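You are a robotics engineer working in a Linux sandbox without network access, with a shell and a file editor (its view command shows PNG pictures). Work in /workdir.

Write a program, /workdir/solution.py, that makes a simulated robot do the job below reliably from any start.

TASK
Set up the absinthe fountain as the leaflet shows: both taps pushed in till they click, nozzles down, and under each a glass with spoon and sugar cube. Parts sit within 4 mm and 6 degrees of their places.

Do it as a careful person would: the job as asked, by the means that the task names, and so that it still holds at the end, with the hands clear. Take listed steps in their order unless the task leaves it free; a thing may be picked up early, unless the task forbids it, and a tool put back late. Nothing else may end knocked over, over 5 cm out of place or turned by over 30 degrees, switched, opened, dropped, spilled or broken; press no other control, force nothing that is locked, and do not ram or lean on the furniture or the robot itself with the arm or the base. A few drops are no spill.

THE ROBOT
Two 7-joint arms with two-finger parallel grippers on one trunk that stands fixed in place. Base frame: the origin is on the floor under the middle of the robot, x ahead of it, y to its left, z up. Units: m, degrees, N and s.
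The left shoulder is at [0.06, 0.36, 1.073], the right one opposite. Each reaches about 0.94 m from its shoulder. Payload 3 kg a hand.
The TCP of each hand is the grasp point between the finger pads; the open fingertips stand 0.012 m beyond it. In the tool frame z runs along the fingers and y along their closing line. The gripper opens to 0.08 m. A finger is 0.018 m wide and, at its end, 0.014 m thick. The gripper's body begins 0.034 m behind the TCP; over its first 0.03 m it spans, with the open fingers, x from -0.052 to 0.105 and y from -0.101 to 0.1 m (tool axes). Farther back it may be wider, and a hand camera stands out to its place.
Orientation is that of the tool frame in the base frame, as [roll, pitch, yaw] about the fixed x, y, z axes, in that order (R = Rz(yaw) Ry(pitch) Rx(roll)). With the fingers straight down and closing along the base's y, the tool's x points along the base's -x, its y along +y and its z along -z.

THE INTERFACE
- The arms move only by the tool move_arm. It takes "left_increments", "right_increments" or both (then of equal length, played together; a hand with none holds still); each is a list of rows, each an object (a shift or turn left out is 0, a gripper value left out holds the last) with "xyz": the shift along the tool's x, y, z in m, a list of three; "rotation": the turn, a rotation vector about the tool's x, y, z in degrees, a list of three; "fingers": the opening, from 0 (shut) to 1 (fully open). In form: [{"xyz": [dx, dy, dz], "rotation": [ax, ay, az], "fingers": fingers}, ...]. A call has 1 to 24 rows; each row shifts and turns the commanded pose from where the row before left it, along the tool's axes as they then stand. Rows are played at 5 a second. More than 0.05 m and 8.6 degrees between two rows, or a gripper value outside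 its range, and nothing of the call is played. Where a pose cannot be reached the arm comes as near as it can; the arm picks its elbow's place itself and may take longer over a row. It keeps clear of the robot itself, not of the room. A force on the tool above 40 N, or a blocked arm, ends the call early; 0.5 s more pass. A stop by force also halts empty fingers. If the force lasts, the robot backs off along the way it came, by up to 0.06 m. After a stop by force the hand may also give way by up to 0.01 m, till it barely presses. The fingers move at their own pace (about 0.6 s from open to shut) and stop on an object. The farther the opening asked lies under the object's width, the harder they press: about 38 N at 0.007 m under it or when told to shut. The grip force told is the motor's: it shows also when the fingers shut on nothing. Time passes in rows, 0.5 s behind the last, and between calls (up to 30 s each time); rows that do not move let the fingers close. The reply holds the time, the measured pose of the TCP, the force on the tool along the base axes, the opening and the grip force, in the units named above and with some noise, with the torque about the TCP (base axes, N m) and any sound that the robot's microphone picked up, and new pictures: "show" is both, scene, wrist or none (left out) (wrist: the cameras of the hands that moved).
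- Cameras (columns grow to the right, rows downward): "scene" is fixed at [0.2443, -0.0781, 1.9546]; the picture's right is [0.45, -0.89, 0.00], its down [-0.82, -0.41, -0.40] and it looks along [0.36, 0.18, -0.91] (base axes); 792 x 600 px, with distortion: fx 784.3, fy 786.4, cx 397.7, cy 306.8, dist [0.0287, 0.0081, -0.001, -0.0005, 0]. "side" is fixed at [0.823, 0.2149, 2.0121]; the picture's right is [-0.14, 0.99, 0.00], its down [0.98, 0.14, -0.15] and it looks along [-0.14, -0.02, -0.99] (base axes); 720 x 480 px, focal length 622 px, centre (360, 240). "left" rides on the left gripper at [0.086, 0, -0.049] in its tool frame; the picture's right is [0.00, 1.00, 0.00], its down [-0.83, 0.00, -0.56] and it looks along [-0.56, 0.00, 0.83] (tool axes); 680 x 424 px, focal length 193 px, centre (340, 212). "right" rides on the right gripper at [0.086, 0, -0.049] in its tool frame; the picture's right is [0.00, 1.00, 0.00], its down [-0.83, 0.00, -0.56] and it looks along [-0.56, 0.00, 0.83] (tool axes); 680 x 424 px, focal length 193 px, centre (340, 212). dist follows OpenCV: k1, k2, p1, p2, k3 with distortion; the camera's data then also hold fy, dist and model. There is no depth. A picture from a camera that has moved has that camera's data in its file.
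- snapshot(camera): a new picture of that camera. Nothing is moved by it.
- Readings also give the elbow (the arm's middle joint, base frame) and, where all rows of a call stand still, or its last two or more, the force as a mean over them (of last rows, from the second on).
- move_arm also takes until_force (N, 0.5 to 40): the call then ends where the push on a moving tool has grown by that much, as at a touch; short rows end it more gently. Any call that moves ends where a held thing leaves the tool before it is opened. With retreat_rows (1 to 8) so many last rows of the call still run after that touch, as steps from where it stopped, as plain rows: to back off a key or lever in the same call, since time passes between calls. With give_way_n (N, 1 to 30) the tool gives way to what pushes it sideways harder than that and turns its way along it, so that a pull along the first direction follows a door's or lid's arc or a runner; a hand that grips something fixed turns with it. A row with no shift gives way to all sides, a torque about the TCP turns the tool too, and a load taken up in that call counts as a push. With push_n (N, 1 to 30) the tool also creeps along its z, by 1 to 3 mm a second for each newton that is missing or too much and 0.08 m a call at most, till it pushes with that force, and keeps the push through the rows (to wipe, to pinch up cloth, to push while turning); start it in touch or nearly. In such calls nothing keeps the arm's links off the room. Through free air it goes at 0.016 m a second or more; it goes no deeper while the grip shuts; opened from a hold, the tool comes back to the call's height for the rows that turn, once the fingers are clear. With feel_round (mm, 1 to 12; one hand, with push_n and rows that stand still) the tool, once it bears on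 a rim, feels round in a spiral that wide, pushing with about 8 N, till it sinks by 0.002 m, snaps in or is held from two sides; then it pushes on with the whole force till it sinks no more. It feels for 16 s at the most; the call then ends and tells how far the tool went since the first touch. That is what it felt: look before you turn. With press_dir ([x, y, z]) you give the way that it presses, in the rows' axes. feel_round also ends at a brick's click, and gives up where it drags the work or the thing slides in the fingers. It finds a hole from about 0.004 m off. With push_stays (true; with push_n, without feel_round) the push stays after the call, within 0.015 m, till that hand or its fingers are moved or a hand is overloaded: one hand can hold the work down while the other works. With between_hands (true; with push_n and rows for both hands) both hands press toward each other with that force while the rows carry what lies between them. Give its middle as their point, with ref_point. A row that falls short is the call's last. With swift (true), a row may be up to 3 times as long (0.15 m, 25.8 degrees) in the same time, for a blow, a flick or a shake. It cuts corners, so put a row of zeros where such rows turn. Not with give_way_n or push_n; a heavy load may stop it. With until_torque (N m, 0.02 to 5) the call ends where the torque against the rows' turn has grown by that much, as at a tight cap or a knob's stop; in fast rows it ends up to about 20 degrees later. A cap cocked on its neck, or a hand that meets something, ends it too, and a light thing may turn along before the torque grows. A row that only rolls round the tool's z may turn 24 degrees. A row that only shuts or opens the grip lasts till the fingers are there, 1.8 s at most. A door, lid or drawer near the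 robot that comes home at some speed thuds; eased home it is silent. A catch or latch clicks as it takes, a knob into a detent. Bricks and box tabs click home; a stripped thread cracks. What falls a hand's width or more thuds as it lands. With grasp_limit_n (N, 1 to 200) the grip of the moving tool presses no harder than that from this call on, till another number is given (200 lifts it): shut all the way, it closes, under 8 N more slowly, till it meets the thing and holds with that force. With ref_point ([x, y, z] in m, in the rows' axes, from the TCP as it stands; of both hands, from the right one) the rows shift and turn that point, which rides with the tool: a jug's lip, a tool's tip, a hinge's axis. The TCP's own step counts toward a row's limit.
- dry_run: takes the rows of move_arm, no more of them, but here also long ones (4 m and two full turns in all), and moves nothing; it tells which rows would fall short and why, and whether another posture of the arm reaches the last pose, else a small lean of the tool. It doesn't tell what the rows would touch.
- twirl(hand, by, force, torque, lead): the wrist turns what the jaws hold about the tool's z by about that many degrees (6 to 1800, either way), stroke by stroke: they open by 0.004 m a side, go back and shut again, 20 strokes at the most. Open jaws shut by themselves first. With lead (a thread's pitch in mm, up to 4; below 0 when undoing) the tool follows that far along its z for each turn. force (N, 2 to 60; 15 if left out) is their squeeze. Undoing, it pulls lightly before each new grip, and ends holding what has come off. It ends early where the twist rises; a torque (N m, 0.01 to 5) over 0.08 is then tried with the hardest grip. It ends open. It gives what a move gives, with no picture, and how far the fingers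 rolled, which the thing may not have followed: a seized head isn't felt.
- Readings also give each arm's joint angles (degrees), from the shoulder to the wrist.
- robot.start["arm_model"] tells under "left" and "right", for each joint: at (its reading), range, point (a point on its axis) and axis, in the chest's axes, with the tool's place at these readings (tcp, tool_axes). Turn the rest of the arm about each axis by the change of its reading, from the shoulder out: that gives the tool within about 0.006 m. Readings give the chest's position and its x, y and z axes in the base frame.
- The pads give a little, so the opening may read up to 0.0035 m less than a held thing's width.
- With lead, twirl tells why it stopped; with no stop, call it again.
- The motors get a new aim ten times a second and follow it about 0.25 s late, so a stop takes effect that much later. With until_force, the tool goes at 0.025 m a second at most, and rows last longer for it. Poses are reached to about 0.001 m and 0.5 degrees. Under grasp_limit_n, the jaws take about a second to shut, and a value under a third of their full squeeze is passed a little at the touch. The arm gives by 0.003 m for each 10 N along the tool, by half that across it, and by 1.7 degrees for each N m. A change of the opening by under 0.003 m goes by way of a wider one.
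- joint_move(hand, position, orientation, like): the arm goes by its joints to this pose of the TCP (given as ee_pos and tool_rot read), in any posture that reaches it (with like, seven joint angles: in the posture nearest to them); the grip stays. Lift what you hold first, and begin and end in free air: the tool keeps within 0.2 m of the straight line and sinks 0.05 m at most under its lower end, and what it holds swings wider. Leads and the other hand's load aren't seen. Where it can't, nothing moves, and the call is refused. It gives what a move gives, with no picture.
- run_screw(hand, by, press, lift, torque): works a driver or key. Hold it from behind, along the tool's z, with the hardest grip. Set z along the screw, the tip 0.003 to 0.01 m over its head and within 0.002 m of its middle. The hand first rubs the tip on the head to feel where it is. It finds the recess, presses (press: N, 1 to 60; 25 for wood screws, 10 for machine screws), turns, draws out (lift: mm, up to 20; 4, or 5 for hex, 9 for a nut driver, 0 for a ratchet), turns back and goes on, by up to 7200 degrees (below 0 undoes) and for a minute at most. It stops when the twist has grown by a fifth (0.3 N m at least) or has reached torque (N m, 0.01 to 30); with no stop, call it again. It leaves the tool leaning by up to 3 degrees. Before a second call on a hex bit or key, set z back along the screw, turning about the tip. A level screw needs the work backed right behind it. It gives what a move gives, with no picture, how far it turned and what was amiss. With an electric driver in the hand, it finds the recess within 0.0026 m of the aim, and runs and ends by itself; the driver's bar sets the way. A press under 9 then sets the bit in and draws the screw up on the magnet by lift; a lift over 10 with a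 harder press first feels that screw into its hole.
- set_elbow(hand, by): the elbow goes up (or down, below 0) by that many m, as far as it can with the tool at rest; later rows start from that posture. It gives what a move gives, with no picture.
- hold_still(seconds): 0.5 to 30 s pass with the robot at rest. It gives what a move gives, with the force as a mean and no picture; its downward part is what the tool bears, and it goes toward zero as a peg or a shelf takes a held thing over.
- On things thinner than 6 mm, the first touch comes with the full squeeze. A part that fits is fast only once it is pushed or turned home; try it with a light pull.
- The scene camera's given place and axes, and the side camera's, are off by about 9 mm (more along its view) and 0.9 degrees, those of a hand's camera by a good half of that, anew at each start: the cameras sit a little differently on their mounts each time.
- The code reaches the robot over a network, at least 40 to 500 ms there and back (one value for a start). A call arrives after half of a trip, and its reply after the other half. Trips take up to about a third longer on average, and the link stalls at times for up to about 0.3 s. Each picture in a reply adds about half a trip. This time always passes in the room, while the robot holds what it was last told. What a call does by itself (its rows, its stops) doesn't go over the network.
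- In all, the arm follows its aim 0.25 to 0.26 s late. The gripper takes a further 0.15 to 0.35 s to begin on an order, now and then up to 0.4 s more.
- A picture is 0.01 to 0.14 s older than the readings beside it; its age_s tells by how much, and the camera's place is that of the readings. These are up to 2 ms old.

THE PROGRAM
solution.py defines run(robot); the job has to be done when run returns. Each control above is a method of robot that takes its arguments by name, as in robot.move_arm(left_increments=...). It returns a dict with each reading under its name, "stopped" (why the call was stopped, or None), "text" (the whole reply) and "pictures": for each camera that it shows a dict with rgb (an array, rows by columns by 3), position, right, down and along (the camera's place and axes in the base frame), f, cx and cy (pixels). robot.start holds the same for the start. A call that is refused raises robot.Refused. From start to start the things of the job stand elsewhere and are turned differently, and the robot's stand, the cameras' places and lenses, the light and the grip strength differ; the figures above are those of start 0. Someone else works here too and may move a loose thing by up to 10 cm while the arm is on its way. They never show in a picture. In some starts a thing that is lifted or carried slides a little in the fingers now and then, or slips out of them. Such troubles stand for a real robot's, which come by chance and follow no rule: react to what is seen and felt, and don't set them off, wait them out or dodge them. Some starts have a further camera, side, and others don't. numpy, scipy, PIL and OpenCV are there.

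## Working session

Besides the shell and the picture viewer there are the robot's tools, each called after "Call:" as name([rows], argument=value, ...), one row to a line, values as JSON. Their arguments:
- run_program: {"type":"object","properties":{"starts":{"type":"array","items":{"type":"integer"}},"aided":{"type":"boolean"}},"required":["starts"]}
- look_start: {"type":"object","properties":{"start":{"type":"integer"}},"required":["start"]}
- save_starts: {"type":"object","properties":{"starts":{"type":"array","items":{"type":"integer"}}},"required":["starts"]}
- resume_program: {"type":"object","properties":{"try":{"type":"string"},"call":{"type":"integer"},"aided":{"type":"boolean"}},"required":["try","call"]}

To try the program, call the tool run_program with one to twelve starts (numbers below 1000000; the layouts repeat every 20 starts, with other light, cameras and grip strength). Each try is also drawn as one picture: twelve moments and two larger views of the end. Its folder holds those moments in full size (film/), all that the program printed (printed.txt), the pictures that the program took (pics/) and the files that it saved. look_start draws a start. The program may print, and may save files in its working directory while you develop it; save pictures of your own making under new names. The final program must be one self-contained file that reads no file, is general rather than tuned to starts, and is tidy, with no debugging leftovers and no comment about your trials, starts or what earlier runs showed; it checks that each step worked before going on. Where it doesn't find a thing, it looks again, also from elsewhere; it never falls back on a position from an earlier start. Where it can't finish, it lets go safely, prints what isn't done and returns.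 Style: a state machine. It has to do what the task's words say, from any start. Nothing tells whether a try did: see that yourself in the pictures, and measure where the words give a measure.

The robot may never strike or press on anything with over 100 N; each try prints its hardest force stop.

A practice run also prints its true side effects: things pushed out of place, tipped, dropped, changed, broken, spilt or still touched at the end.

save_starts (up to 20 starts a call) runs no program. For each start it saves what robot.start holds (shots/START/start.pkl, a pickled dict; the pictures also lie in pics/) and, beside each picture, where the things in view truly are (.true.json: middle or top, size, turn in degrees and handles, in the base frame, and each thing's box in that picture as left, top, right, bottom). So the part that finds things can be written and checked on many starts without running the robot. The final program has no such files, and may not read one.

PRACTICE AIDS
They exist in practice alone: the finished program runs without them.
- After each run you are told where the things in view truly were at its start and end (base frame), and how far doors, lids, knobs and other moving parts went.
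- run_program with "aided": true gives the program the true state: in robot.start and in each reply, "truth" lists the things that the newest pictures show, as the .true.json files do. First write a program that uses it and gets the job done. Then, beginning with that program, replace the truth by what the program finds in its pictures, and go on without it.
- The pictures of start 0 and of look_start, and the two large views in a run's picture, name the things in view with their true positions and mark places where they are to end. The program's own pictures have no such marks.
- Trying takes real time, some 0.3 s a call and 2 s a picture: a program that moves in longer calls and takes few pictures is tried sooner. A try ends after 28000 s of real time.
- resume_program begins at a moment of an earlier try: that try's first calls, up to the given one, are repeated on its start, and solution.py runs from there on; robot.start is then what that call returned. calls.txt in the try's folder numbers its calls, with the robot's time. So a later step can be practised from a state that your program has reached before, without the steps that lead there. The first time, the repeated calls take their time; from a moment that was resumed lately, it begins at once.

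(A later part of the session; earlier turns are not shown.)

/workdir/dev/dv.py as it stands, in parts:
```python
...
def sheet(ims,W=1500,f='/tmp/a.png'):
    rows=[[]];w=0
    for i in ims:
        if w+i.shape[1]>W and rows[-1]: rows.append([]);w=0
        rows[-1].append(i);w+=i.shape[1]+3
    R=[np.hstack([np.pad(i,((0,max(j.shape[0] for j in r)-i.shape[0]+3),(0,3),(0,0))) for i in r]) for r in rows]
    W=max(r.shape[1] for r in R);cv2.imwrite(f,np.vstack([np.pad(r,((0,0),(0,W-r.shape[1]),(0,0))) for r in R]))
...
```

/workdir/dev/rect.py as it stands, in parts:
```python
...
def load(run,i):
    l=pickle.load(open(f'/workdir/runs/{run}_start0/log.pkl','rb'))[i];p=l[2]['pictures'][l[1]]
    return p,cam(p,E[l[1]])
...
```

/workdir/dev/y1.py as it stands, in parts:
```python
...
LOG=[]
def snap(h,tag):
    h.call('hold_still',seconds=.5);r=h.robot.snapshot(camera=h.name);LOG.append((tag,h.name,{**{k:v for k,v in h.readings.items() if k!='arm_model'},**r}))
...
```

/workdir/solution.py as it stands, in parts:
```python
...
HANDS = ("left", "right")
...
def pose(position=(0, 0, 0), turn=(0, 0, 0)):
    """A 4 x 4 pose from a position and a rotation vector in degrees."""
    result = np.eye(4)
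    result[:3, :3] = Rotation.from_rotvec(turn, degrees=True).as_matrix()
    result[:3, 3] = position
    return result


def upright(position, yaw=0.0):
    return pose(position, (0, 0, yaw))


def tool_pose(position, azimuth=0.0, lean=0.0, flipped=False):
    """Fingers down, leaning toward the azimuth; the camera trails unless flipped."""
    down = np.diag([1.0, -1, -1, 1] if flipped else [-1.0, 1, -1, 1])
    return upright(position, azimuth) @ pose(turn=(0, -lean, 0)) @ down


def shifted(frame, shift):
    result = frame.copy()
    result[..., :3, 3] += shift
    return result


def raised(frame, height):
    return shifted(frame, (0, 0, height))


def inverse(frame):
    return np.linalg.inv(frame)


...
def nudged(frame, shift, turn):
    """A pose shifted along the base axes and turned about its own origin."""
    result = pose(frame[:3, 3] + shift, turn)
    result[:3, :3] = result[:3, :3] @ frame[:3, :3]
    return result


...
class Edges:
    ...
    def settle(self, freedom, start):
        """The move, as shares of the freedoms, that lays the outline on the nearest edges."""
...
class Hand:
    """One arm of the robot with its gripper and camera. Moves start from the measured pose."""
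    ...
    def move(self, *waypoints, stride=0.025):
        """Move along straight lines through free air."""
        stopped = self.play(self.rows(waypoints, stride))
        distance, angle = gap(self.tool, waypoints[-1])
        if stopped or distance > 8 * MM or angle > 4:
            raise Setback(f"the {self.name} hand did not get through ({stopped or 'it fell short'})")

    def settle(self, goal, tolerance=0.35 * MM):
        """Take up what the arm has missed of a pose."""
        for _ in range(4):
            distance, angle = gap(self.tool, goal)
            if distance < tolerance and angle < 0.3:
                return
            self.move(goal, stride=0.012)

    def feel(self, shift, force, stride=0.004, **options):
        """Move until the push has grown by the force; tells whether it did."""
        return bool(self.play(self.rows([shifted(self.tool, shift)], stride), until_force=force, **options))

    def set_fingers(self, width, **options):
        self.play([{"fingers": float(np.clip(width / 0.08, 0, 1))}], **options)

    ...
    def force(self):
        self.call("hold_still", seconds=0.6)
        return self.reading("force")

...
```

```bash
cd /workdir; cat src/e_arm.py src/f_plan.py src/g_hand.py
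```

```text
# ---------------------------------------------------------------- the arms and what they must keep clear of

def balls(radius, xs, ys, zs):
    return [(x * MM, y * MM, z * MM, radius * MM) for x in xs for y in ys for z in zs]


HAND_BALLS = np.array(
    balls(9, (-12, 12), np.linspace(-90, 90, 11), (-42,)) + balls(23, (0,), np.linspace(-81, 81, 9), (-57,))
    + balls(29, (0,), np.linspace(-76, 76, 7), (-82,)) + balls(16, (-40,), (-10, 10), (-59, -78))
    + balls(22, (97,), (0,), (-66,)) + balls(12, (68,), (0,), (-78,)) + balls(12, (45,), (0,), (-88,))
    + balls(50, (0,), (0,), (-135, -175)) + balls(32, (0,), (-65, 65), (-122,)) + balls(58, (0,), (0,), (-220,)))


def hand_balls(opening):
    """Balls (x, y, z, radius) that fill a hand, in its tool frame."""
    half = opening / MM / 2
    fingers = (balls(7, (-3, 3), (-half - 7, half + 7), (4, -4)) + balls(11, (0,), (-half - 15, half + 15), (-16, -27)))
    return np.vstack([HAND_BALLS, fingers])


def skin(kind):
    """Small balls over the surface of a part."""
    points = kind.samples[:, :3]
    _, chosen = np.unique(np.rint(points / 0.014), axis=0, return_index=True)
    return np.c_[points[chosen], np.full(len(chosen), 4 * MM)]


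def posed(frames, local_balls):
    """The balls at each of an array of poses."""
    centres = np.einsum("...ij,kj->...ki", frames[..., :3, :3], local_balls[:, :3]) + frames[..., None, :3, 3]
    return np.concatenate([centres, np.broadcast_to(local_balls[:, 3:], centres.shape[:-1] + (1,))], -1)


def prism_distance(points, half_x, half_y, corner, bottom, top):
    dx, dy = np.abs(points[:, 0]) - half_x + corner, np.abs(points[:, 1]) - half_y + corner
    flat = np.hypot(np.maximum(dx, 0), np.maximum(dy, 0)) + np.minimum(np.maximum(dx, dy), 0) - corner
    dz = np.maximum(bottom - points[:, 2], points[:, 2] - top)
    return np.hypot(np.maximum(flat, 0), np.maximum(dz, 0)) + np.minimum(np.maximum(flat, dz), 0)


@dataclass
class Room:
    """The table's height and edges, the wall along its left edge, and the leaflet's pose."""
    table: float
    front: float
    back: float
    right: float
    wall: float
    leaflet: np.ndarray


class Obstacles:
    FAR = 0.03

    def __init__(self, room, parts, other_balls=()):
        self.room, self.parts, self.other_balls = room, list(parts), other_balls

    def without(self, *parts):
        return Obstacles(self.room, [part for part in self.parts if part not in parts], self.other_balls)

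    def including(self, *parts):
        return Obstacles(self.room, self.parts + list(parts), self.other_balls)

    def clearance(self, all_balls):
        """The least free space round each set of balls, up to FAR."""
        points, radii = all_balls[..., :3].reshape(-1, 3), all_balls[..., 3].ravel()
        room = self.room
        free = np.minimum(np.hypot(np.maximum(room.front - points[:, 0], 0), np.maximum(points[:, 2] - room.table, 0)),
                          room.wall - 0.012 - points[:, 1])
        free = np.minimum(free, prism_distance(carry(inverse(room.leaflet), points), 0.16, 0.222, 0, -0.1, 0.008))
        for part in self.parts:
            offset = points - carry(part.frame, part.kind.middle)
            near = np.flatnonzero(np.einsum("ij,ij->i", offset, offset) < (part.kind.reach + self.FAR + radii) ** 2)
            local = carry(inverse(part.frame), points[near]) / MM
            for x, *shape in part.kind.bulk:
                free[near] = np.minimum(free[near], prism_distance(local - (x, 0, 0), *shape) * MM)
        if len(self.other_balls):
            centres = self.other_balls[:, :3]
            near = np.flatnonzero(((points > centres.min(0) - 0.2) & (points < centres.max(0) + 0.2)).all(1))
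            for *centre, radius in self.other_balls:
                free[near] = np.minimum(free[near], np.linalg.norm(points[near] - centre, axis=1) - radius - 0.01)
        return np.minimum((free - radii).reshape(all_balls.shape[:-1]).min(-1), self.FAR)


class Arm:
    """Kinematics of one arm, for many postures at once. Joint angles are in degrees."""

    ELBOW, STRAIGHTEST = 3, 36.0
    SEEDS = np.array([(-0.6 * swivel, 30, swivel, 100, 0, 50, roll)
                      for swivel in (-50, 0, 50) for roll in (-160, -45, 70)], float)

    def __init__(self, model, chest):
        self.at = np.array(model["at"])
        self.low, self.high = np.array(model["range"], float).T
        self.low[self.ELBOW] = self.STRAIGHTEST
        self.points = carry(chest, np.array(model["point"]))
        self.axes = unit(np.array(model["axis"])) @ chest[:3, :3].T
        self.crosses = np.cross(np.eye(3), self.axes[:, None])
        self.tool = chest @ pose(model["tcp"])
        self.tool[:3, :3] = chest[:3, :3] @ Rotation.from_matrix(np.transpose(model["tool_axes"])).as_matrix()
        self.shoulder, elbow, wrist = self.points[[0, 3, 5]]
        self.span = np.linalg.norm(elbow - self.shoulder) + np.linalg.norm(wrist - elbow)
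        self.wrist = carry(inverse(self.tool), wrist)

    def forward(self, joints):
        """Tool poses, and the points and axes of the joints."""
        turn, shift = np.tile(np.eye(3), (len(joints), 1, 1)), np.zeros((len(joints), 3))
        points, axes = [], []
        for point, axis, cross, angle in zip(self.points, self.axes, self.crosses, np.radians(joints - self.at).T):
            points.append(turn @ point + shift)
            axes.append(turn @ axis)
            angle = angle[:, None, None]
            turn = turn @ (np.eye(3) + np.sin(angle) * cross + (1 - np.cos(angle)) * (cross @ cross))
            shift = points[-1] - turn @ point
        tools = np.tile(np.eye(4), (len(joints), 1, 1))
        tools[:, :3, :3], tools[:, :3, 3] = turn, shift
        return tools @ self.tool, np.stack(points, 1), np.stack(axes, 1)

    def spare_reach(self, tools):
        """How much farther the arm could stretch at these tool poses."""
        offset = tools[..., :3, 3] + self.wrist[2] * tools[..., :3, 2] - self.shoulder
        along = np.einsum("...i,...i", offset, tools[..., :3, 2])
        across = np.sqrt(np.einsum("...i,...i", offset, offset) - along ** 2)
        return self.span - np.hypot(along, across - np.hypot(*self.wrist[:2]))

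    def step(self, joints, goals, damping):
        """One least-motion step toward the goals, and how far off they were."""
        tools, points, axes = self.forward(joints)
        turn = Rotation.from_matrix(goals[:, :3, :3] @ tools[:, :3, :3].transpose(0, 2, 1)).as_rotvec()
        error = np.c_[goals[:, :3, 3] - tools[:, :3, 3], 0.2 * turn]
        columns = np.concatenate([np.cross(axes, tools[:, None, :3, 3] - points), 0.2 * axes], 2)
        normal = columns.transpose(0, 2, 1) @ columns + damping * np.eye(6)
        change = np.degrees(columns @ np.linalg.solve(normal, error[..., None]))[..., 0]
        change *= 25 / np.maximum(np.abs(change).max(1, keepdims=True), 25)
        return np.clip(joints + change, self.low, self.high), np.linalg.norm(error, axis=1)

    def postures(self, goals):
        """Several postures for each goal, and which of them reach it."""
        joints, goals = np.tile(self.SEEDS, (len(goals), 1)), np.repeat(goals, len(self.SEEDS), 0)
        for damping in [3e-3] * 10 + [3e-4] * 6 + [1e-5] * 5:
            joints, error = self.step(joints, goals, damping)
        reached = (error < 0.5 * MM) & (self.leeway(joints) > 2)
        return joints.reshape(-1, len(self.SEEDS), 7), reached.reshape(-1, len(self.SEEDS))

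    def follow(self, joints, path):
        """The postures that the arm takes along a path of tool poses, and whether it gets through."""
        history, through = [], np.ones(len(joints), bool)
        for goal in path:
            before = joints
            for _ in range(3):
                joints, error = self.step(joints, np.broadcast_to(goal, (len(joints), 4, 4)), 1e-5)
            through &= (error < MM) & (np.abs(joints - before).max(1) < 16) & (self.leeway(joints) > 1)
            history.append(joints)
        return np.stack(history, 1), through

    def leeway(self, joints):
        return np.minimum(joints - self.low, self.high - joints).min(-1)

    def link_balls(self, joints):
        """Balls that fill the arm from the elbow to the wrist."""
        _, points, axes = self.forward(joints.reshape(-1, 7))
        elbow, wrist = points[:, 3], points[:, 5]
        found = [(wrist, 0.062)] + [(elbow + share * (wrist - elbow), 0.075) for share in (0.25, 0.5)]
        for side in (-1, 1):
            found += [(elbow + side * 0.05 * axes[:, 3], 0.075), (wrist + side * 0.07 * axes[:, 5], 0.055),
                      (wrist + 0.25 * (elbow - wrist) + side * 0.07 * axes[:, 5], 0.055)]
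        result = np.stack([np.c_[centres, np.full(len(centres), radius)] for centres, radius in found], 1)
        return result.reshape(joints.shape[:-1] + result.shape[1:])

    def all_balls(self, joints, local_balls):
        return np.concatenate([self.link_balls(joints), posed(self.forward(joints)[0], local_balls)], 1)

    def joint_path(self, start, goal, local_balls, obstacles):
        """Postures that lead from one to another in straight, free joint moves; None if none is found."""
        def clearance(joints):
            return obstacles.clearance(self.all_balls(joints, local_balls))

        ends = np.array([start, goal])
        at_ends = clearance(ends)

        def free(first, second):
            line = np.linspace(first, second, int(np.abs(second - first).max() / 1.5) + 2)
            from_ends = np.abs(line[:, None] - ends).max(2)
            wanted = np.minimum((at_ends - 2 * MM + 0.8 * MM * from_ends).min(1), 0.022)
            return (clearance(line) >= wanted).all()

        if free(start, goal):
            return [goal]
        random = np.random.default_rng(0)
        trees = [[[start]], [[goal]]]
        for attempt in range(400):
            grown, other = trees[attempt % 2], trees[1 - attempt % 2]
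            branch = grown[random.integers(len(grown))]
            draw_back = random.random() * np.array([0, -35, 0, 10, 0, 0, 0])
            node = np.clip(branch[-1] + draw_back + random.normal(0, 12, 7), self.low + 4, self.high - 4)
            if not free(branch[-1], node):
                continue
            grown.append(branch + [node])
            nearest = min(other, key=lambda chain: np.abs(chain[-1] - node).sum())
            if free(node, nearest[-1]):
                chain = (grown[-1] + nearest[::-1])[::1 - 2 * (attempt % 2)]
                path, index = [], 0
                while index < len(chain) - 1:
                    index = next((k for k in range(len(chain) - 1, index + 1, -1) if free(chain[index], chain[k])),
                                 index + 1)
                    path.append(chain[index])
                return path
        return None


def dense(waypoints, stride=0.025, turn=7.0):
    """Poses along straight lines through the waypoints."""
    path = [waypoints[0]]
    for first, second in zip(waypoints, waypoints[1:]):
        distance, angle = gap(first, second)
        path += between(first, second, int(np.ceil(max(distance / stride, angle / turn) - 1e-6)))


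# ---------------------------------------------------------------- planning a move of one part

@dataclass
class Grasp:
    """The tool's pose in the part's frame, the part's width there, and how little it is liked."""
    frame: np.ndarray
    width: float
    cost: float

    @property
    def opening(self):
        return min(self.width + 0.018, 0.08)

    @property
    def release(self):
        return self.width + 0.010


def grasps_at(x, tips, width, azimuths, leans, liked_lean=0, cost=0.0):
    """Grasps whose finger tips reach down to a height; sizes in mm."""
    found = []
    for azimuth, lean, flipped in itertools.product(azimuths, leans, (False, True)):
        z = tips + 12 * np.cos(np.radians(lean)) + 9 * np.sin(np.radians(lean))
        found.append(Grasp(tool_pose(np.array([x, 0, z]) * MM, azimuth, lean, flipped), width * MM,
                           cost + abs(lean - liked_lean) / 40 + 0.1 * flipped))
    return found


AROUND, LEANS = range(0, 360, 15), (0, 12, 24, 36, 48)
GRASPS = {
    "stem": grasps_at(0, 126.5, 13, (90, 270), LEANS) + grasps_at(0, 126.5, 22, (0, 180), LEANS, cost=0.2)
    + grasps_at(0, 113, 40, AROUND, LEANS, cost=1.2),
    "globe": grasps_at(0, 119, 58, AROUND, LEANS),
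    "basket": grasps_at(0, 66, 57, AROUND, LEANS),
    "lid": grasps_at(0, 22, 17, AROUND, LEANS),
    "glass": grasps_at(0, 85, 60, AROUND, LEANS + (60,)),
    "spoon": [grasp for x in (-74, -86) for grasp in grasps_at(x, -8, 10, (0,), (0, 10, 20, 30, 40), cost=-x / 50)],
    "cube": grasps_at(0, 2.5, 16, range(0, 360, 90), LEANS + (60,)),
    "tap": grasps_at(16, -8.5, 14, (0,), (10, 14, 18, 24, 30, 36, 44), liked_lean=24),
}


@dataclass
class Goal:
    """Where a part is to go, and the shift from there at which it hovers clear before going in."""
    frame: np.ndarray
    hover: np.ndarray
    any_turn: bool = False

    def turns(self, kind):
        return range(0, 360, 15 if self.any_turn or not kind.period else kind.period)


@dataclass
class Route:
    """A way through the air: how far to lift, where to pass, and the shift from which to come in."""
    lift: float
    detour: float
    entry: np.ndarray

    def waypoints(self, start, end):
        """Poses of the part from where it has been lifted to where it hovers."""
        lifted, entry = raised(start, self.lift), shifted(end, self.entry)
        above = raised(entry, max(lifted[2, 3] - entry[2, 3], 0))
        if not self.detour:
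            return [lifted, above, entry, end]
        passing = between(lifted, above, 3)[:2]
        for frame in passing:
            frame[0, 3] = min(frame[0, 3], self.detour)
        return [lifted, *passing, above, entry, end]


@dataclass
class Plan:
    hand: str
    part: Part
    grasp: Grasp
    goal: Goal
    turn: float
    route: Route
    posture: np.ndarray
    cost: float

    @property
    def target(self):
        return self.goal.frame @ upright((0, 0, 0), self.turn)


LOOK_HEIGHT = 0.06      # of the tool over its grasp, for the look before gripping
FIRST_LIFT = 0.035


def way_out(tool):
    """Tool poses by which an open hand leaves a part that it has set down."""
    return [tool, tool @ pose((0, 0, -0.02)), raised(tool @ pose((0, 0, -0.045)), 0.01)]


def tightness(clearance):
    """A cost that grows as the free space runs out."""
    return np.where(clearance < MM, np.inf, 1.5 * (1 - np.clip(clearance / 0.015, 0, 1)) ** 2)


def station_costs(arm, tools, approach, opening, obstacles):
    """The cost of each tool pose as a place to grip or let go; approach gives the poses leading there."""
    keys, first, back = np.unique(tools.round(5).reshape(len(tools), -1) + 0.0, axis=0, return_index=True,
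                                  return_inverse=True)
    costs = np.full(len(keys), np.inf)
    for index, tool in enumerate(tools[first]):
        if arm.spare_reach(tool) > 4 * MM:
            path = np.array(approach(tool))
            spare = arm.spare_reach(path).min()
            if spare > 4 * MM:
                free = obstacles.clearance(posed(path, hand_balls(opening[first[index]]))).min()
                costs[index] = tightness(free) + (1 - min(spare / 0.04, 1)) ** 2
    usable = np.flatnonzero(np.isfinite(costs))
    if len(usable):
        joints, reached = arm.postures(tools[first[usable]])
        leeway = np.where(reached, arm.leeway(joints), 0).max(1)
        costs[usable] += np.where(leeway > 0, (1 - np.minimum(leeway / 25, 1)) ** 2, np.inf)
    return costs[back.ravel()]


def routes(start, end, grasp, part, obstacles):
    """Free routes for hand and part, each with its cost, the best first."""
    load = np.vstack([posed(grasp.frame, hand_balls(grasp.width)), skin(part.kind)])
    backward = -unit((end @ grasp.frame)[:3, 2] * (1, 1, 0)) * 0.08
    entries = [np.zeros(3), backward, np.array([-0.09, 0, 0]), backward + (-0.07, 0, 0)]
    level = end[2, 3] - start[2, 3]
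    lifts = sorted({FIRST_LIFT, 0.08, 0.125, 0.17, max(level, FIRST_LIFT)})
    found = []
    for detour in (0.0, min(start[0, 3], end[0, 3] - 0.19)):
        for lift, entry in itertools.product(lifts, entries):
            route = Route(lift, detour, entry)
            path = dense([raised(start, FIRST_LIFT)] + route.waypoints(start, end), 0.02, 12)
            free = obstacles.clearance(posed(path, load))
            from_ends = np.linalg.norm(path[:, None, :3, 3] - path[[0, -1], :3, 3], axis=2).min(1)
            length = np.linalg.norm(np.diff(path[:, :3, 3], axis=0), axis=1).sum()
            if free.min() > MM:
                cost = tightness(free + 0.3 * np.maximum(0.04 - from_ends, 0) - 4 * MM).max() + length + 2 * lift
                found.append((cost, route))
        if any(np.isfinite(cost) for cost, _ in found):
            break
    return sorted((item for item in found if np.isfinite(item[0])), key=lambda item: item[0])


def tool_path(start, target, hover, grasp, route):
    """All the poses of the tool in one move of a part."""
    carried = dense([start] + route.waypoints(start, shifted(target, hover)) + [target]) @ grasp.frame
    return np.concatenate([dense([raised(carried[0], LOOK_HEIGHT), carried[0]]), carried, dense(way_out(carried[-1]))])


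def plan_move(arms, part, goal, obstacles_for, avoid=()):
    """The best way found for one hand to take a part to its goal, or None."""
    grasps, turns = GRASPS[part.kind.name], goal.turns(part.kind)
    frames = np.array([grasp.frame for grasp in grasps])
    targets = np.array([goal.frame @ upright((0, 0, 0), turn) for turn in turns])
    turning = np.array([gap(part.frame, target)[1] for target in targets])
    choices = []
    for hand, arm in arms.items():
        obstacles = obstacles_for(hand).without(part)
        pick = station_costs(arm, part.frame @ frames, lambda tool: [raised(tool, z) for z in (0, 0.02, LOOK_HEIGHT)],
                             [grasp.opening for grasp in grasps], obstacles.including(part))
        usable = np.flatnonzero(np.isfinite(pick))
        if not len(usable):
            continue
        place = station_costs(arm, (targets[None] @ frames[usable, None]).reshape(-1, 4, 4),
                              lambda tool: way_out(tool) + [shifted(tool, goal.hover)],
                              np.repeat([grasps[k].release for k in usable], len(turns)), obstacles)
        for (k, t), cost in zip(itertools.product(usable, range(len(turns))), place):
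            cost += pick[k] + grasps[k].cost + turning[t] / 150 + 2 * avoid.count((hand, k))
            if np.isfinite(cost):
                choices.append((cost, hand, k, t))
    plans = []
    for cost, hand, k, t in sorted(choices)[:40]:
        if len(plans) >= 4:
            break
        arm, grasp, obstacles = arms[hand], grasps[k], obstacles_for(hand).without(part)
        joints, reached = arm.postures(raised(part.frame @ grasp.frame, LOOK_HEIGHT)[None])
        seeds = joints[reached]
        if not len(seeds):
            continue
        for route_cost, route in routes(part.frame, shifted(targets[t], goal.hover), grasp, part, obstacles)[:3]:
            history, through = arm.follow(seeds, tool_path(part.frame, targets[t], goal.hover, grasp, route))
            strain = (tightness(obstacles.clearance(arm.link_balls(history)).min(1) - 0.01)
                      + (1 - np.minimum(arm.leeway(history).min(1) / 20, 1)) ** 2
                      + np.abs(np.diff(history, axis=1)).max((1, 2)) / 15 + np.abs(seeds[:, 2]) / 200)
            strain[~through] = np.inf
            if np.isfinite(strain.min()):
                plans.append(Plan(hand, part, grasp, goal, turns[t], route, seeds[strain.argmin()],
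                                  cost + route_cost + strain.min()))
                break
    return min(plans, key=lambda plan: plan.cost, default=None)


# ---------------------------------------------------------------- driving a hand

class Setback(Exception):
    """A step did not go as planned."""


class Hand:
    """One arm of the robot with its gripper and camera. Moves start from the measured pose."""

    def __init__(self, robot, name, readings):
        self.robot, self.name, self.readings = robot, name, readings
        chest = pose(readings["chest position"])
        chest[:3, :3] = np.transpose(readings["chest axes"])
        self.arm = Arm(readings["arm_model"][name], chest)
        self.correction = np.eye(4)

    def reading(self, name):
        return np.array(self.readings[f"{self.name}_{name}"], float)

    @property
    def tool(self):
        frame = pose(self.reading("ee_pos"))
        frame[:3, :3] = Rotation.from_euler("xyz", self.reading("tool_rot"), degrees=True).as_matrix()
        return frame

    @property
    def joints(self):
        return self.reading("joint angles")

    @property
    def width(self):
        return float(self.reading("grip_width"))

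    def balls(self):
        return self.arm.all_balls(self.joints[None], hand_balls(self.width))[0]

    def call(self, control, **arguments):
        reply = getattr(self.robot, control)(**arguments)
        self.readings.update(reply)
        return reply

    def play(self, rows, **options):
        """Play rows in as few calls as may be; gives the reason if they were stopped."""
        for index in range(0, len(rows), 24):
            reply = self.call("move_arm", **{f"{self.name}_increments": rows[index:index + 24]}, **options)
            if reply["stopped"]:
                return reply["stopped"]
        return None

    def rows(self, waypoints, stride):
        path = dense([self.tool, *waypoints], stride, min(7.5, 400 * stride))
        return [{"xyz": step[:3, 3].tolist(),
                 "rotation": Rotation.from_matrix(step[:3, :3]).as_rotvec(degrees=True).tolist()}
                for step in inverse(path[:-1]) @ path[1:]]

    def move(self, *waypoints, stride=0.025):
        """Move along straight lines through free air."""
        stopped = self.play(self.rows(waypoints, stride))
        distance, angle = gap(self.tool, waypoints[-1])
        if stopped or distance > 8 * MM or angle > 4:
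            raise Setback(f"the {self.name} hand did not get through ({stopped or 'it fell short'})")

    def settle(self, goal, tolerance=0.35 * MM):
        """Take up what the arm has missed of a pose."""
        for _ in range(4):
            distance, angle = gap(self.tool, goal)
            if distance < tolerance and angle < 0.3:
                return
            self.move(goal, stride=0.012)

    def feel(self, shift, force, stride=0.004, **options):
        """Move until the push has grown by the force; tells whether it did."""
        return bool(self.play(self.rows([shifted(self.tool, shift)], stride), until_force=force, **options))

    def set_fingers(self, width, **options):
        self.play([{"fingers": float(np.clip(width / 0.08, 0, 1))}], **options)

    def take_posture(self, joints):
        """Go to a posture along a straight line of the joints."""
        for step in np.linspace(self.joints, joints, int(np.abs(joints - self.joints).max() / 45) + 2)[1:]:
            tool = self.arm.forward(step[None])[0][0]
            turn = Rotation.from_matrix(tool[:3, :3]).as_euler("xyz", degrees=True)
            try:
                reply = self.call("joint_move", hand=self.name, position=tool[:3, 3].tolist(),
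                                  orientation=turn.tolist(), like=step.tolist())
            except self.robot.Refused as refusal:
                raise Setback(f"the {self.name} arm could not take its posture ({refusal})") from None
            if reply["stopped"]:
                raise Setback(f"the {self.name} arm was stopped ({reply['stopped']})")

    def force(self):
        self.call("hold_still", seconds=0.6)
        return self.reading("force")

    def look(self):
        reply = self.call("move_arm", **{f"{self.name}_increments": [{}]}, show="wrist")
        return View(self.name, reply["pictures"][self.name], self.tool, self.width, self.correction)
```

```bash
cd /workdir; cat dev/dv.py; echo ------; cat dev/y1.py; echo ------; cat dev/y2.py; echo -----; cat dev/y3.py; echo -----; cat dev/y4.py; echo ----; cat dev/plantest.py; echo; cat truthlib.py; ls runs/017_start6 runs/017_start6/pics; cat runs/017_start6/printed.txt
```

```text
import sys,pickle,os
sys.path.insert(0,'/workdir');sys.path.insert(0,'/workdir/dev')
import glob
exec(''.join(open(f).read() for f in sorted(glob.glob('/workdir/src/*.py'))))
np.set_printoptions(precision=2,suppress=True,linewidth=200)
KIND={'fountain base':BASE,'fountain stem':STEM,'fountain globe':GLOBE,'ice basket':BASKET,'fountain lid':LID,'absinthe glass':GLASS,'absinthe spoon':SPOON,'sugar cube':CUBE,'fountain tap':TAP,'tap block':TAP_BLOCK,'spoon rest':SPOON_REST,'sugar dish':DISH}
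def from_truth(t):
    k=KIND[t['name']];c=np.array(t['centre'],float);yaw=t['yaw']
    if k is SPOON: return Part(k,upright([c[0],c[1],t['foot_top_z'][0]],yaw+180)@pose((.030,0,0)))
    if k is TAP: return Part(k,upright([c[0],c[1],t['foot_top_z'][0]+.030],yaw+90)@pose((-.018,0,0)))
    return Part(k,upright([c[0],c[1],t['foot_top_z'][0]],yaw))
def truth_parts(start):
    import truthlib
    return [from_truth(t) for t in truthlib.things(start) if t['name'] in KIND]
def corr(e): return pose(np.array(e[:3])*MM,e[3:])
def draw(view,parts,others=None,box=None,sc=3,focus=None):
    """overlay; picture turned upright"""
    pts=[]
    for p in parts:
        P,_,w=p.kind.outline(carry(inverse(p.frame),view.eye));P=carry(p.frame,P)
        uv,ins=view.project(P);ins&=~view.hidden(P,[o for o in (others or parts) if o is not p]);pts.append(uv[ins])
    if box is None:
        a=np.vstack(pts if focus is None else [pts[focus]])
        if len(a)==0: return np.zeros((10,10,3),np.uint8)
        box=np.r_[np.maximum(a.min(0)-10,0),np.minimum(a.max(0)+10,[680,424])].astype(int)
    if sc<0: sc=-sc/max(box[2]-box[0],box[3]-box[1])
    im=cv2.resize(view.rgb[box[1]:box[3],box[0]:box[2],::-1].copy(),None,fx=sc,fy=sc,interpolation=cv2.INTER_CUBIC)
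    im=(255*(im/255.)**.75).astype(np.uint8)
    for uv in np.vstack(pts):
        q=((uv-box[:2]+.5)*sc-.5)*16;cv2.circle(im,(int(q[0]),int(q[1])),10,(255,0,255),-1,cv2.LINE_AA,4)
    return im[::-1,::-1].copy()
def sheet(ims,W=1500,f='/tmp/a.png'):
    rows=[[]];w=0
    for i in ims:
        if w+i.shape[1]>W and rows[-1]: rows.append([]);w=0
        rows[-1].append(i);w+=i.shape[1]+3
    R=[np.hstack([np.pad(i,((0,max(j.shape[0] for j in r)-i.shape[0]+3),(0,3),(0,0))) for i in r]) for r in rows]
    W=max(r.shape[1] for r in R);cv2.imwrite(f,np.vstack([np.pad(r,((0,0),(0,W-r.shape[1]),(0,0))) for r in R]))
def xviews(run,E):
    L=pickle.load(open(f'/workdir/runs/{run}/log.pkl','rb'))
    return [View(h,r['pictures'][h],tool_of(r,h),r.get(h+'_grip_width',.08),corr(E[h])) for t,h,r in L]
E0={'left':[-1.83,1.8,-1.33,-.24,.13,.15],'right':[-3.89,-8.38,-.45,-.06,.28,-.44]}
E6={'left':[-1.93,-1.01,5.65,.14,.39,.07],'right':[-4.02,.57,-1.99,-.25,.14,.17]}
def start_of(st): return pickle.load(open(f'/workdir/shots/{st%20}/start.pkl','rb'))
def arms_of(s):
    chest=pose(s['chest position']);chest[:3,:3]=np.transpose(s['chest axes'])
    return {h:Arm(s['arm_model'][h],chest) for h in HANDS}
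DISHY={0:-.135,1:-.285,2:-.135,3:-.135,4:-.185,5:-.235,6:-.285,7:-.085,8:-.235,9:-.235,10:-.135,11:-.185,12:-.135,13:-.185,14:-.185,15:-.135,16:-.285,17:-.285,18:-.285,19:-.285}
def room_of(st):
    d=DISHY[st%20]
    return Room(.74,.52,.93,d-.14,d+.87,upright((1.005,d+.295,.87))@pose(turn=(0,-60,0)))

def tool_of(r,h):
    f=pose(r[h+'_ee_pos']);f[:3,:3]=Rotation.from_euler('xyz',r[h+'_tool_rot'],degrees=True).as_matrix();return f
SURV=(21,22,24,25,26,28,31,33,35,36)
def survey_of(st):
    L=pickle.load(open(f'/workdir/runs/014_start{st}/log.pkl','rb'));C,cloud,val=pickle.load(open(f'/workdir/runs/014_start{st}/cal.pkl','rb'))
    return [View(h,r['pictures'][h],tool_of(r,h),.08,C[h]) for t,h,r in L],cloud
------
import pickle
np.set_printoptions(precision=2,suppress=True,linewidth=200)
KIND={'fountain base':BASE,'fountain stem':STEM,'fountain globe':GLOBE,'ice basket':BASKET,'fountain lid':LID,'absinthe glass':GLASS,'absinthe spoon':SPOON,'sugar cube':CUBE,'fountain tap':TAP,'tap block':TAP_BLOCK,'spoon rest':SPOON_REST,'sugar dish':DISH}
def from_truth(t):
    k=KIND[t['name']];c=np.array(t['centre'],float);yaw=t['yaw']
    if k is SPOON: return Part(k,upright([c[0],c[1],t['foot_top_z'][0]],yaw+180)@pose((.030,0,0)))
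    if k is TAP: return Part(k,upright([c[0],c[1],t['foot_top_z'][0]+.030],yaw+90)@pose((-.018,0,0)))
    return Part(k,upright([c[0],c[1],t['foot_top_z'][0]],yaw))
def goals(base):
    up=lambda z:np.array([0,0,z])
    B=base.frame if np.sin(np.radians(yaw_of(base.frame)))>0 else base.frame@upright((0,0,0),180)
    G=[(STEM,Goal(raised(B,.016),up(.034))),(GLOBE,Goal(raised(B,.141),up(.03))),(BASKET,Goal(raised(B,.211),up(.075))),(LID,Goal(raised(B,.281),up(.02)))]
    for k,z,h in ((GLASS,.016,.014),(SPOON,.115,.012),(CUBE,.117,.012)):
        for s in (1,-1): G.append((k,Goal(B@upright((s*.098,0,z),-90),up(h))))
    for s in (1,-1):
        f=B@upright((s*.098,0,.198),180*(s>0));G.append((TAP,Goal(f,-f[:3,0]*.022)))
    return G
def desc(p):
    t=p.part.frame@p.grasp.frame;u=p.target@p.grasp.frame
    az=lambda t:np.degrees(np.arctan2(-t[1,0],-t[0,0]))
    return f"{p.part.kind.name[:3]}:{p.hand[0].upper()}{180-tilt_of(t):.0f}({az(t):.0f}>{az(u):.0f}){p.cost:.1f}"
LOG=[]
def snap(h,tag):
    h.call('hold_still',seconds=.5);r=h.robot.snapshot(camera=h.name);LOG.append((tag,h.name,{**{k:v for k,v in h.readings.items() if k!='arm_model'},**r}))
def truth(robot,name):
    return [(t['centre'],t['yaw'],t['tilt'],t['foot_top_z']) for t in robot.snapshot(camera='side')['truth'] if KIND.get(t['name']) is name]
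def odd(R): return [l for l in R['text'].split('\n') if not l.startswith(('left_','right_','chest','t:','left joints','right joints')) and l.strip()]
------
def run(robot):
  try:
    R=dict(robot.start);H={h:Hand(robot,h,R) for h in HANDS};arms={h:H[h].arm for h in HANDS}
    P=[from_truth(t) for t in R['truth'] if t['name'] in KIND and 'size' in t]
    print(len(P))
    d=-.135;room=Room(.74,.52,d-.14,d+.87,upright((1.005,d+.295,.87))@pose(turn=(0,-60,0)))
    base=[p for p in P if p.kind is BASE][0]
    H['left'].move(tool_pose((.42,.33,1.08)));H['right'].move(tool_pose((.42,-.35,1.08)))
    park={h:H[h].joints for h in HANDS}
    last=None
    for k,g in goals(base):
        pl=[plan_move(arms,p,g,lambda h:Obstacles(room,P)) for p in P if p.kind is k and not p.placed]
        p=min([p for p in pl if p],key=lambda p:p.cost);print(desc(p),R['t'])
        h=H[p.hand];part=p.part
        def travel(h,q):
            for w in h.arm.joint_path(h.joints,q,hand_balls(h.width),Obstacles(room,P)): h.take_posture(w)
            print('  dq',h.joints-q,R['t'])
        if last and last is not h: travel(last,park[last.name])
        last=h
        travel(h,p.posture);h.set_fingers(p.grasp.opening)
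        G=part.frame@p.grasp.frame
        h.settle(raised(G,LOOK_HEIGHT));snap(h,k.name+' look')
        h.move(raised(G,.02));h.move(G,stride=.01);h.settle(G);snap(h,k.name+' at')
        h.set_fingers(0,grasp_limit_n=15 if k in(CUBE,GLASS) else 200)
        W=[w@p.grasp.frame for w in p.route.waypoints(part.frame,shifted(p.target,g.hover))]
        h.move(raised(G,FIRST_LIFT),stride=.01);print('  w',h.width,h.force());snap(h,k.name+' held')
        h.move(*W);h.settle(W[-1]);snap(h,k.name+' hover')
        if k is TAP: break
        t=h.feel(-g.hover-(0,0,.02),4 if k not in(CUBE,SPOON) else 2)
        print('  seat',t,(h.tool@inverse(p.grasp.frame))[:3,3]*1e3-p.target[:3,3]*1e3,h.reading('force'),[l for l in R['text'].split('\n') if 'sound' in l.lower()])
        h.set_fingers(p.grasp.release);h.move(*way_out(h.tool)[1:],stride=.012);snap(h,k.name+' out')
        print('  truth',truth(robot,k),g.frame[:3,3]*1e3)
        part.frame=g.frame;part.placed=True
  finally: pickle.dump(LOG,open('log.pkl','wb'))
-----
def run(robot):
  try:
    R=dict(robot.start);H={h:Hand(robot,h,R) for h in HANDS};h=H['left']
    H['right'].move(tool_pose((.40,-.42,1.08)))
    B=upright((.816,.085,.74),84)
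    g=grasps_at(0,18,23,(0,),(0,))[0].frame
    G=B@pose((0,0,.03))@tool_pose((0,0,0),180,0)
    G=nudged(G,np.zeros(3),(0,-8,0))
    h.move(tool_pose((.6,.25,1.05),-30,10));h.move(raised(G,.08));h.set_fingers(.05);snap(h,'b')
    print(h.joints)
    h.move(G,stride=.01);h.settle(G);h.set_fingers(0);print(h.width,h.force(),truth0(robot))
    h.move(raised(G,.02),stride=.004);print(h.width,h.force(),truth0(robot));snap(h,'b')
    held=inverse(B)@G
    A=upright((.76,.085,.83),84)
    h.move(shifted(G,(-.01,0,.09)),A@held,stride=.015);print(h.force(),truth0(robot))
    h.move(upright((.76,.085,.83),174)@held,upright((.765,.085,.83),270)@held,stride=.012);print(h.joints,h.force(),truth0(robot))
    h.move(upright((.765,.085,.752),270)@held,stride=.012);print(h.feel(np.array([0,0,-.02]),12,stride=.002),h.force())
    h.set_fingers(.05);h.move(raised(h.tool,.08));print(truth0(robot))
  finally: pickle.dump(LOG,open('log.pkl','wb'))
def truth0(robot): return [(t['centre'],t['yaw'],t['tilt']) for t in robot.snapshot(camera='left')['truth'] if t['name']=='fountain base']
-----
SURVEY = {
    "left": [((0.55, 0.30, 1.05), 0, 0), ((0.62, 0.33, 1.00), -40, 15), ((0.66, 0.12, 0.98), -20, -10),
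             ((0.72, 0.15, 1.00), 80, 0), ((0.76, 0.22, 0.98), 0, 25), ((0.80, 0.34, 1.00), 30, 0),
             ((0.66, 0.36, 1.00), 55, 10)],
    "right": [((0.55, -0.20, 1.05), 0, 0), ((0.62, -0.25, 1.00), 40, 15), ((0.68, 0.00, 0.98), 20, -10),
              ((0.72, -0.05, 1.00), -80, 0), ((0.76, -0.08, 0.98), 0, 25), ((0.82, -0.20, 0.98), -20, 0),
              ((0.66, -0.26, 0.96), -30, 0)]}
PARK = {"left": (0.42, 0.33, 1.08), "right": (0.42, -0.35, 1.08)}
def run(robot):
  try:
    R=dict(robot.start);H={h:Hand(robot,h,R) for h in HANDS};T=R['truth']
    for n in ('right','left'):
        h=H[n];h.move(tool_pose(PARK[n]),stride=.04)
    for n,h in H.items():
        for p in SURVEY[n]:
            h.move(tool_pose(*p),stride=.04);r=h.call('move_arm',**{n+'_increments':[{}]},show='wrist')
            LOG.append(('survey',n,r))
        h.move(tool_pose(PARK[n]),stride=.04)
    print(H['left'].joints,H['right'].joints)
  finally: pickle.dump(LOG,open('log.pkl','wb'))
----
import time
exec(open('/workdir/dev/dv.py').read())
def goals(base):
    up=lambda z:np.array([0,0,z])
    B=base.frame if np.sin(np.radians(yaw_of(base.frame)))>0 else base.frame@upright((0,0,0),180)
    G=[(STEM,Goal(raised(B,.016),up(.034))),(GLOBE,Goal(raised(B,.141),up(.03))),(BASKET,Goal(raised(B,.211),up(.075))),(LID,Goal(raised(B,.281),up(.02)))]
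    for k,z,h in ((GLASS,.016,.014),(SPOON,.115,.012),(CUBE,.117,.012)):
        for s in (1,-1): G.append((k,Goal(B@upright((s*.098,0,z),-90),up(h))))
    for s in (1,-1):
        f=B@upright((s*.098,0,.198),180*(s>0));G.append((TAP,Goal(f,-f[:3,0]*.022)))
    return G
def desc(p):
    t=p.part.frame@p.grasp.frame;u=p.target@p.grasp.frame
    az=lambda t:np.degrees(np.arctan2(-t[1,0],-t[0,0]))
    return f"{p.part.kind.name[:3]}:{p.hand[0].upper()}{180-tilt_of(t):.0f}({az(t):.0f}>{az(u):.0f}){p.cost:.1f}"
if __name__=='__main__':
  for st in map(int,sys.argv[1:]):
    arms=arms_of(start_of(st));room=room_of(st);P=truth_parts(st);base=[p for p in P if p.kind is BASE][0]
    out=[];t=time.time()
    for k,g in goals(base):
        pl=[plan_move(arms,p,g,lambda h:Obstacles(room,P)) for p in P if p.kind is k and not p.placed]
        pl=[p for p in pl if p]
        if pl: p=min(pl,key=lambda p:p.cost);out.append(desc(p));part=p.part
        else: out.append(k.name.upper()+'!!');part=[p for p in P if p.kind is k and not p.placed][0]
        part.frame=g.frame;part.placed=True
    print(st,' '.join(out),'t%.0f'%(time.time()-t),flush=True)

import json,glob,pickle,numpy as np
def things(i):
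    out=[]
    for f in sorted(glob.glob(f'/workdir/shots/{i}/pics/000_*.true.json')):
        for t in json.load(open(f))['things']:
            if 'size' not in t: continue
            if not any(o['name']==t['name'] and np.linalg.norm(np.array(o['centre'])-t['centre'])<.003 for o in out): out.append(t)
    return sorted(out,key=lambda t:t['name'])
runs/017_start6:
calls.txt
film
film.png
log.pkl
pics
printed.txt
solution.py

runs/017_start6/pics:
000_left.json
000_left.png
000_right.json
000_right.png
000_scene.json
000_scene.png
000_side.json
000_side.png
007_left.json
007_left.png
016_left.json
016_left.png
020_left.json
020_left.png
022_left.json
022_left.png
026_left.json
026_left.png
031_left.json
031_left.png
039_left.json
039_left.png
[ 14.8  60.5   9.4  59.  -13.1  53.6 -69.7]
0.0365 [-0.4  0.6  3.3] [([0.815, 0.085, 0.76], 84.0, 0)]
0.0432 [ 0.2  0.5 -0.3] [([0.815, 0.085, 0.76], 84.0, 0)]
[-0.5  0.2 -0.4] [([0.815, 0.085, 0.76], 84.0, 0)]
[ 29.9  59.8 -16.7  56.9  18.5  72.8 103.6] [ 1.2 -0.4 -0.2] [([0.815, 0.085, 0.76], 84.0, 0)]
True [-0.1 -1.   0.2]
[([0.816, 0.085, 0.76], 84.0, 0)]
```

View /workdir/start0/pics/000_scene.png

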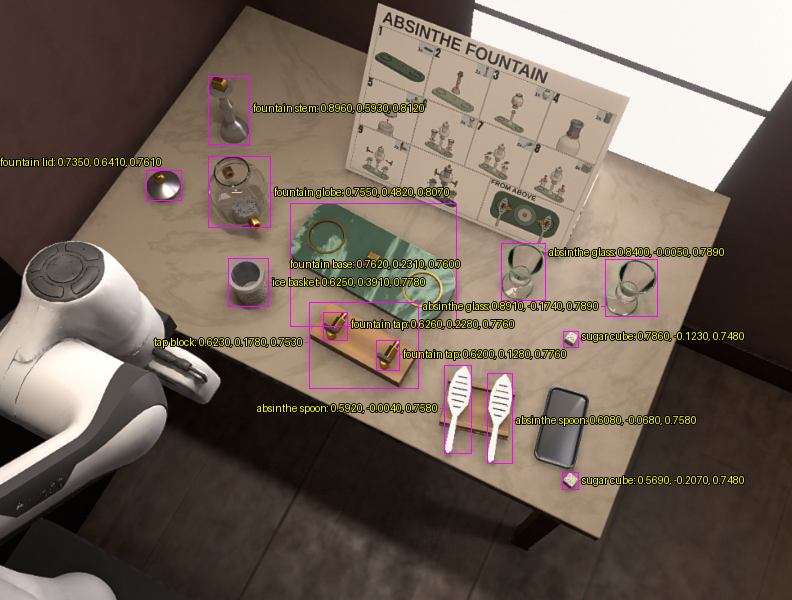

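```bash
cd /workdir; cat runs/017_start6/calls.txt | cut -c1-200 | head -50; python3 -c "
exec(open('dev/dv.py').read())
L=pickle.load(open('runs/017_start6/log.pkl','rb'))
ims=[]
for t,h,r in L:
    ims.append(cv2.resize(r['pictures'][h]['rgb'][::-1,::-1,::-1],None,fx=1.1,fy=1.1))
    print(r[h+'_ee_pos'],r[h+'_tool_rot'],r[h+'_grip_width'])
sheet(ims,1600)
"
```

```text
1 2.6 s move_arm
2 4.5 s move_arm
3 8.0 s move_arm
4 9.3 s move_arm
5 10.4 s hold_still
6 10.5 s snapshot
7 13.0 s move_arm
8 14.0 s move_arm
9 14.8 s move_arm
10 15.7 s move_arm
11 16.5 s move_arm
12 17.7 s move_arm
13 18.9 s hold_still
14 19.0 s snapshot
15 20.7 s move_arm
16 21.9 s hold_still
17 22.1 s snapshot
18 23.2 s hold_still
19 23.4 s snapshot
20 25.9 s move_arm
21 27.1 s hold_still
22 27.2 s snapshot
23 32.7 s move_arm
24 36.3 s move_arm
25 37.6 s hold_still
26 37.7 s snapshot
27 39.8 s move_arm
28 42.1 s move_arm
29 43.3 s hold_still
30 44.5 s move_arm
31 46.0 s move_arm
32 46.1 s snapshot
[0.8175, 0.0855, 0.851] [171.8, -0.5, 84.3] 0.0499
[0.8161, 0.0846, 0.7885] [172.2, -0.9, 84.0] 0.0432
```

View /tmp/a.png

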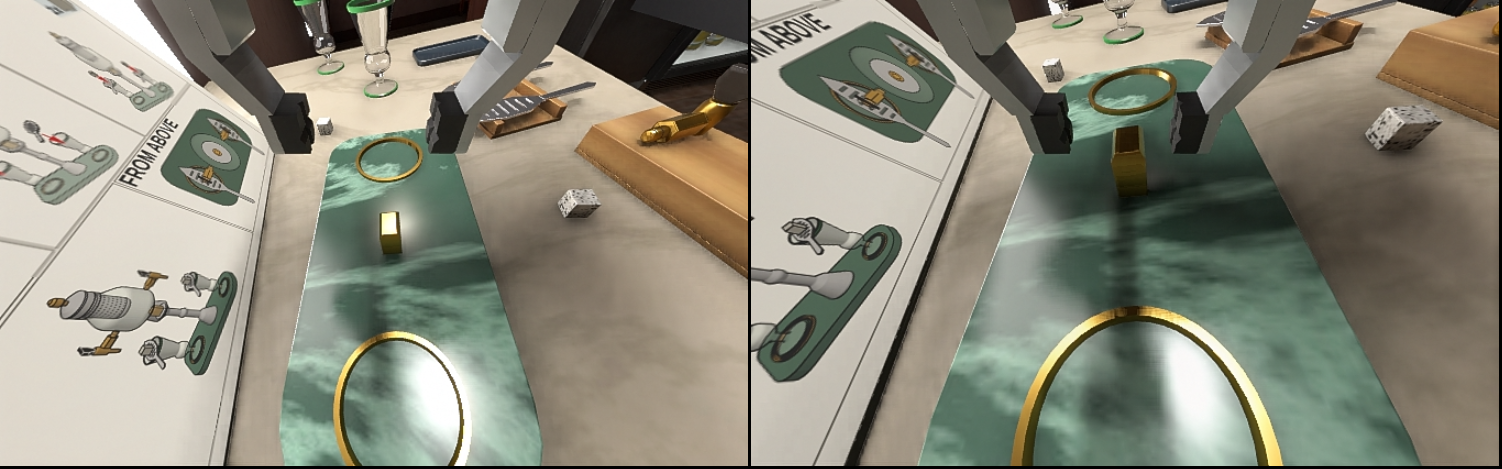

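View /workdir/runs/017_start6/film.png

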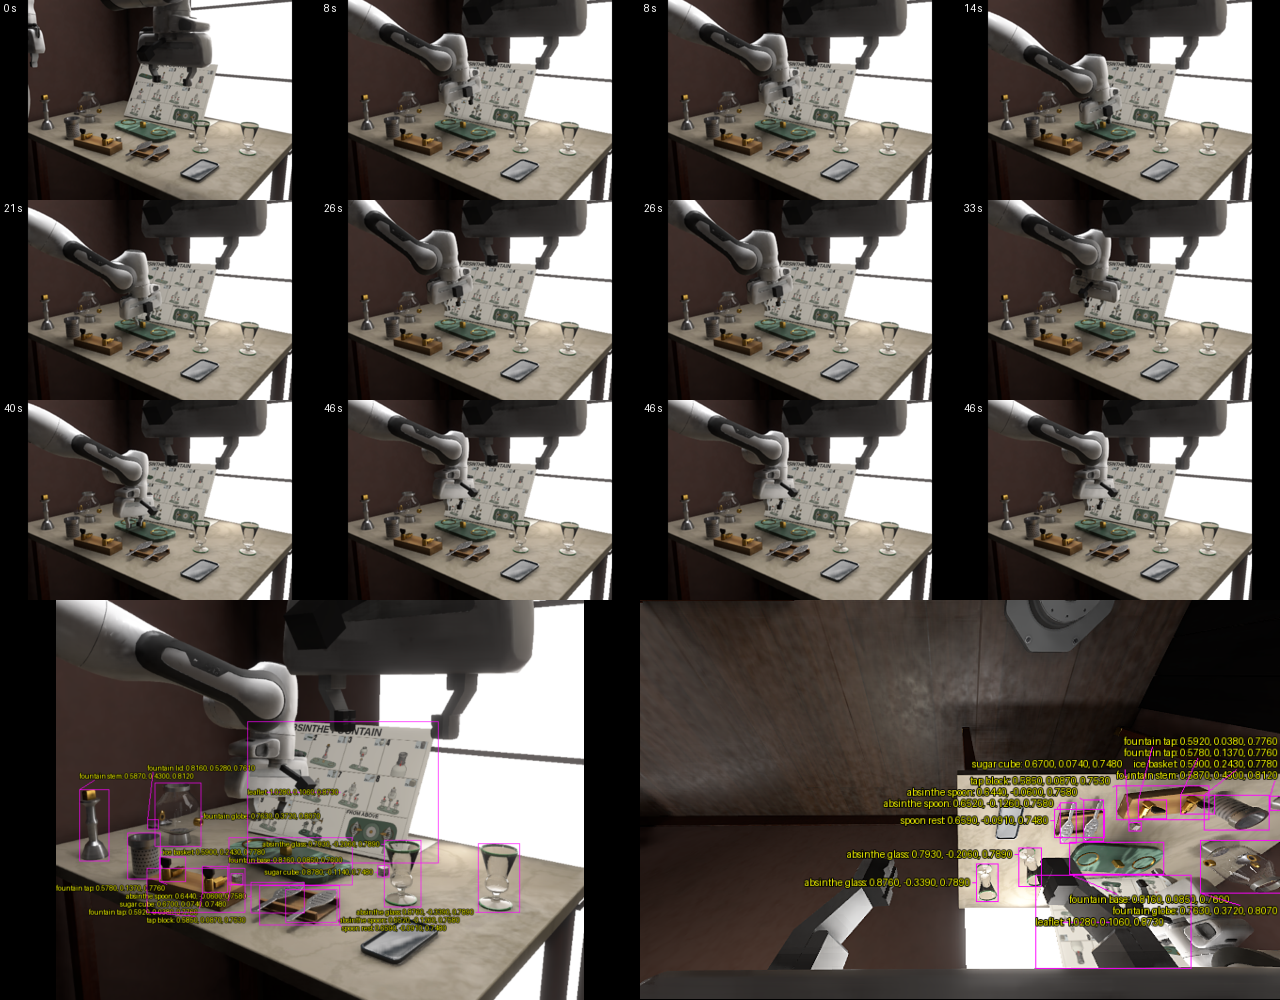

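```bash
cd /workdir; cat > dev/y3.py <<'E'
def run(robot):
  try:
    R=dict(robot.start);H={h:Hand(robot,h,R) for h in HANDS};h=H['left']
    H['right'].move(tool_pose((.40,-.42,1.08)))
    B=upright((.816,.085,.74),84)
    G=nudged(B@pose((0,0,.036))@tool_pose((0,0,0),180,0),np.zeros(3),(0,-6,0))
    h.move(tool_pose((.6,.25,1.05),-30,10));h.move(raised(G,.08));h.set_fingers(.03)
    print(h.joints)
    h.move(G,stride=.01);h.settle(G);print(h.force());snap(h,'b');h.set_fingers(0);print(h.width,h.force(),truth0(robot))
    h.move(raised(G,.02),stride=.004);print(h.width,h.force(),truth0(robot));snap(h,'b')
    held=inverse(B)@G
    A=upright((.76,.085,.83),84)
    h.move(shifted(G,(-.01,0,.09)),A@held,stride=.015);print(h.force(),truth0(robot))
    h.move(upright((.76,.085,.83),174)@held,upright((.765,.085,.83),270)@held,stride=.012);print(h.joints,h.force(),truth0(robot));snap(h,'b')
    h.move(upright((.765,.085,.752),270)@held,stride=.012);print(h.feel(np.array([0,0,-.02]),12,stride=.002),h.force())
    h.set_fingers(.05);h.move(raised(h.tool,.08));print(truth0(robot))
  finally: pickle.dump(LOG,open('log.pkl','wb'))
def truth0(robot): return [(t['centre'],t['yaw'],t['tilt']) for t in robot.snapshot(camera='left')['truth'] if t['name']=='fountain base']
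E
cat src/*.py dev/y1.py dev/y3.py > solution.py
```

```text
(no output)
```

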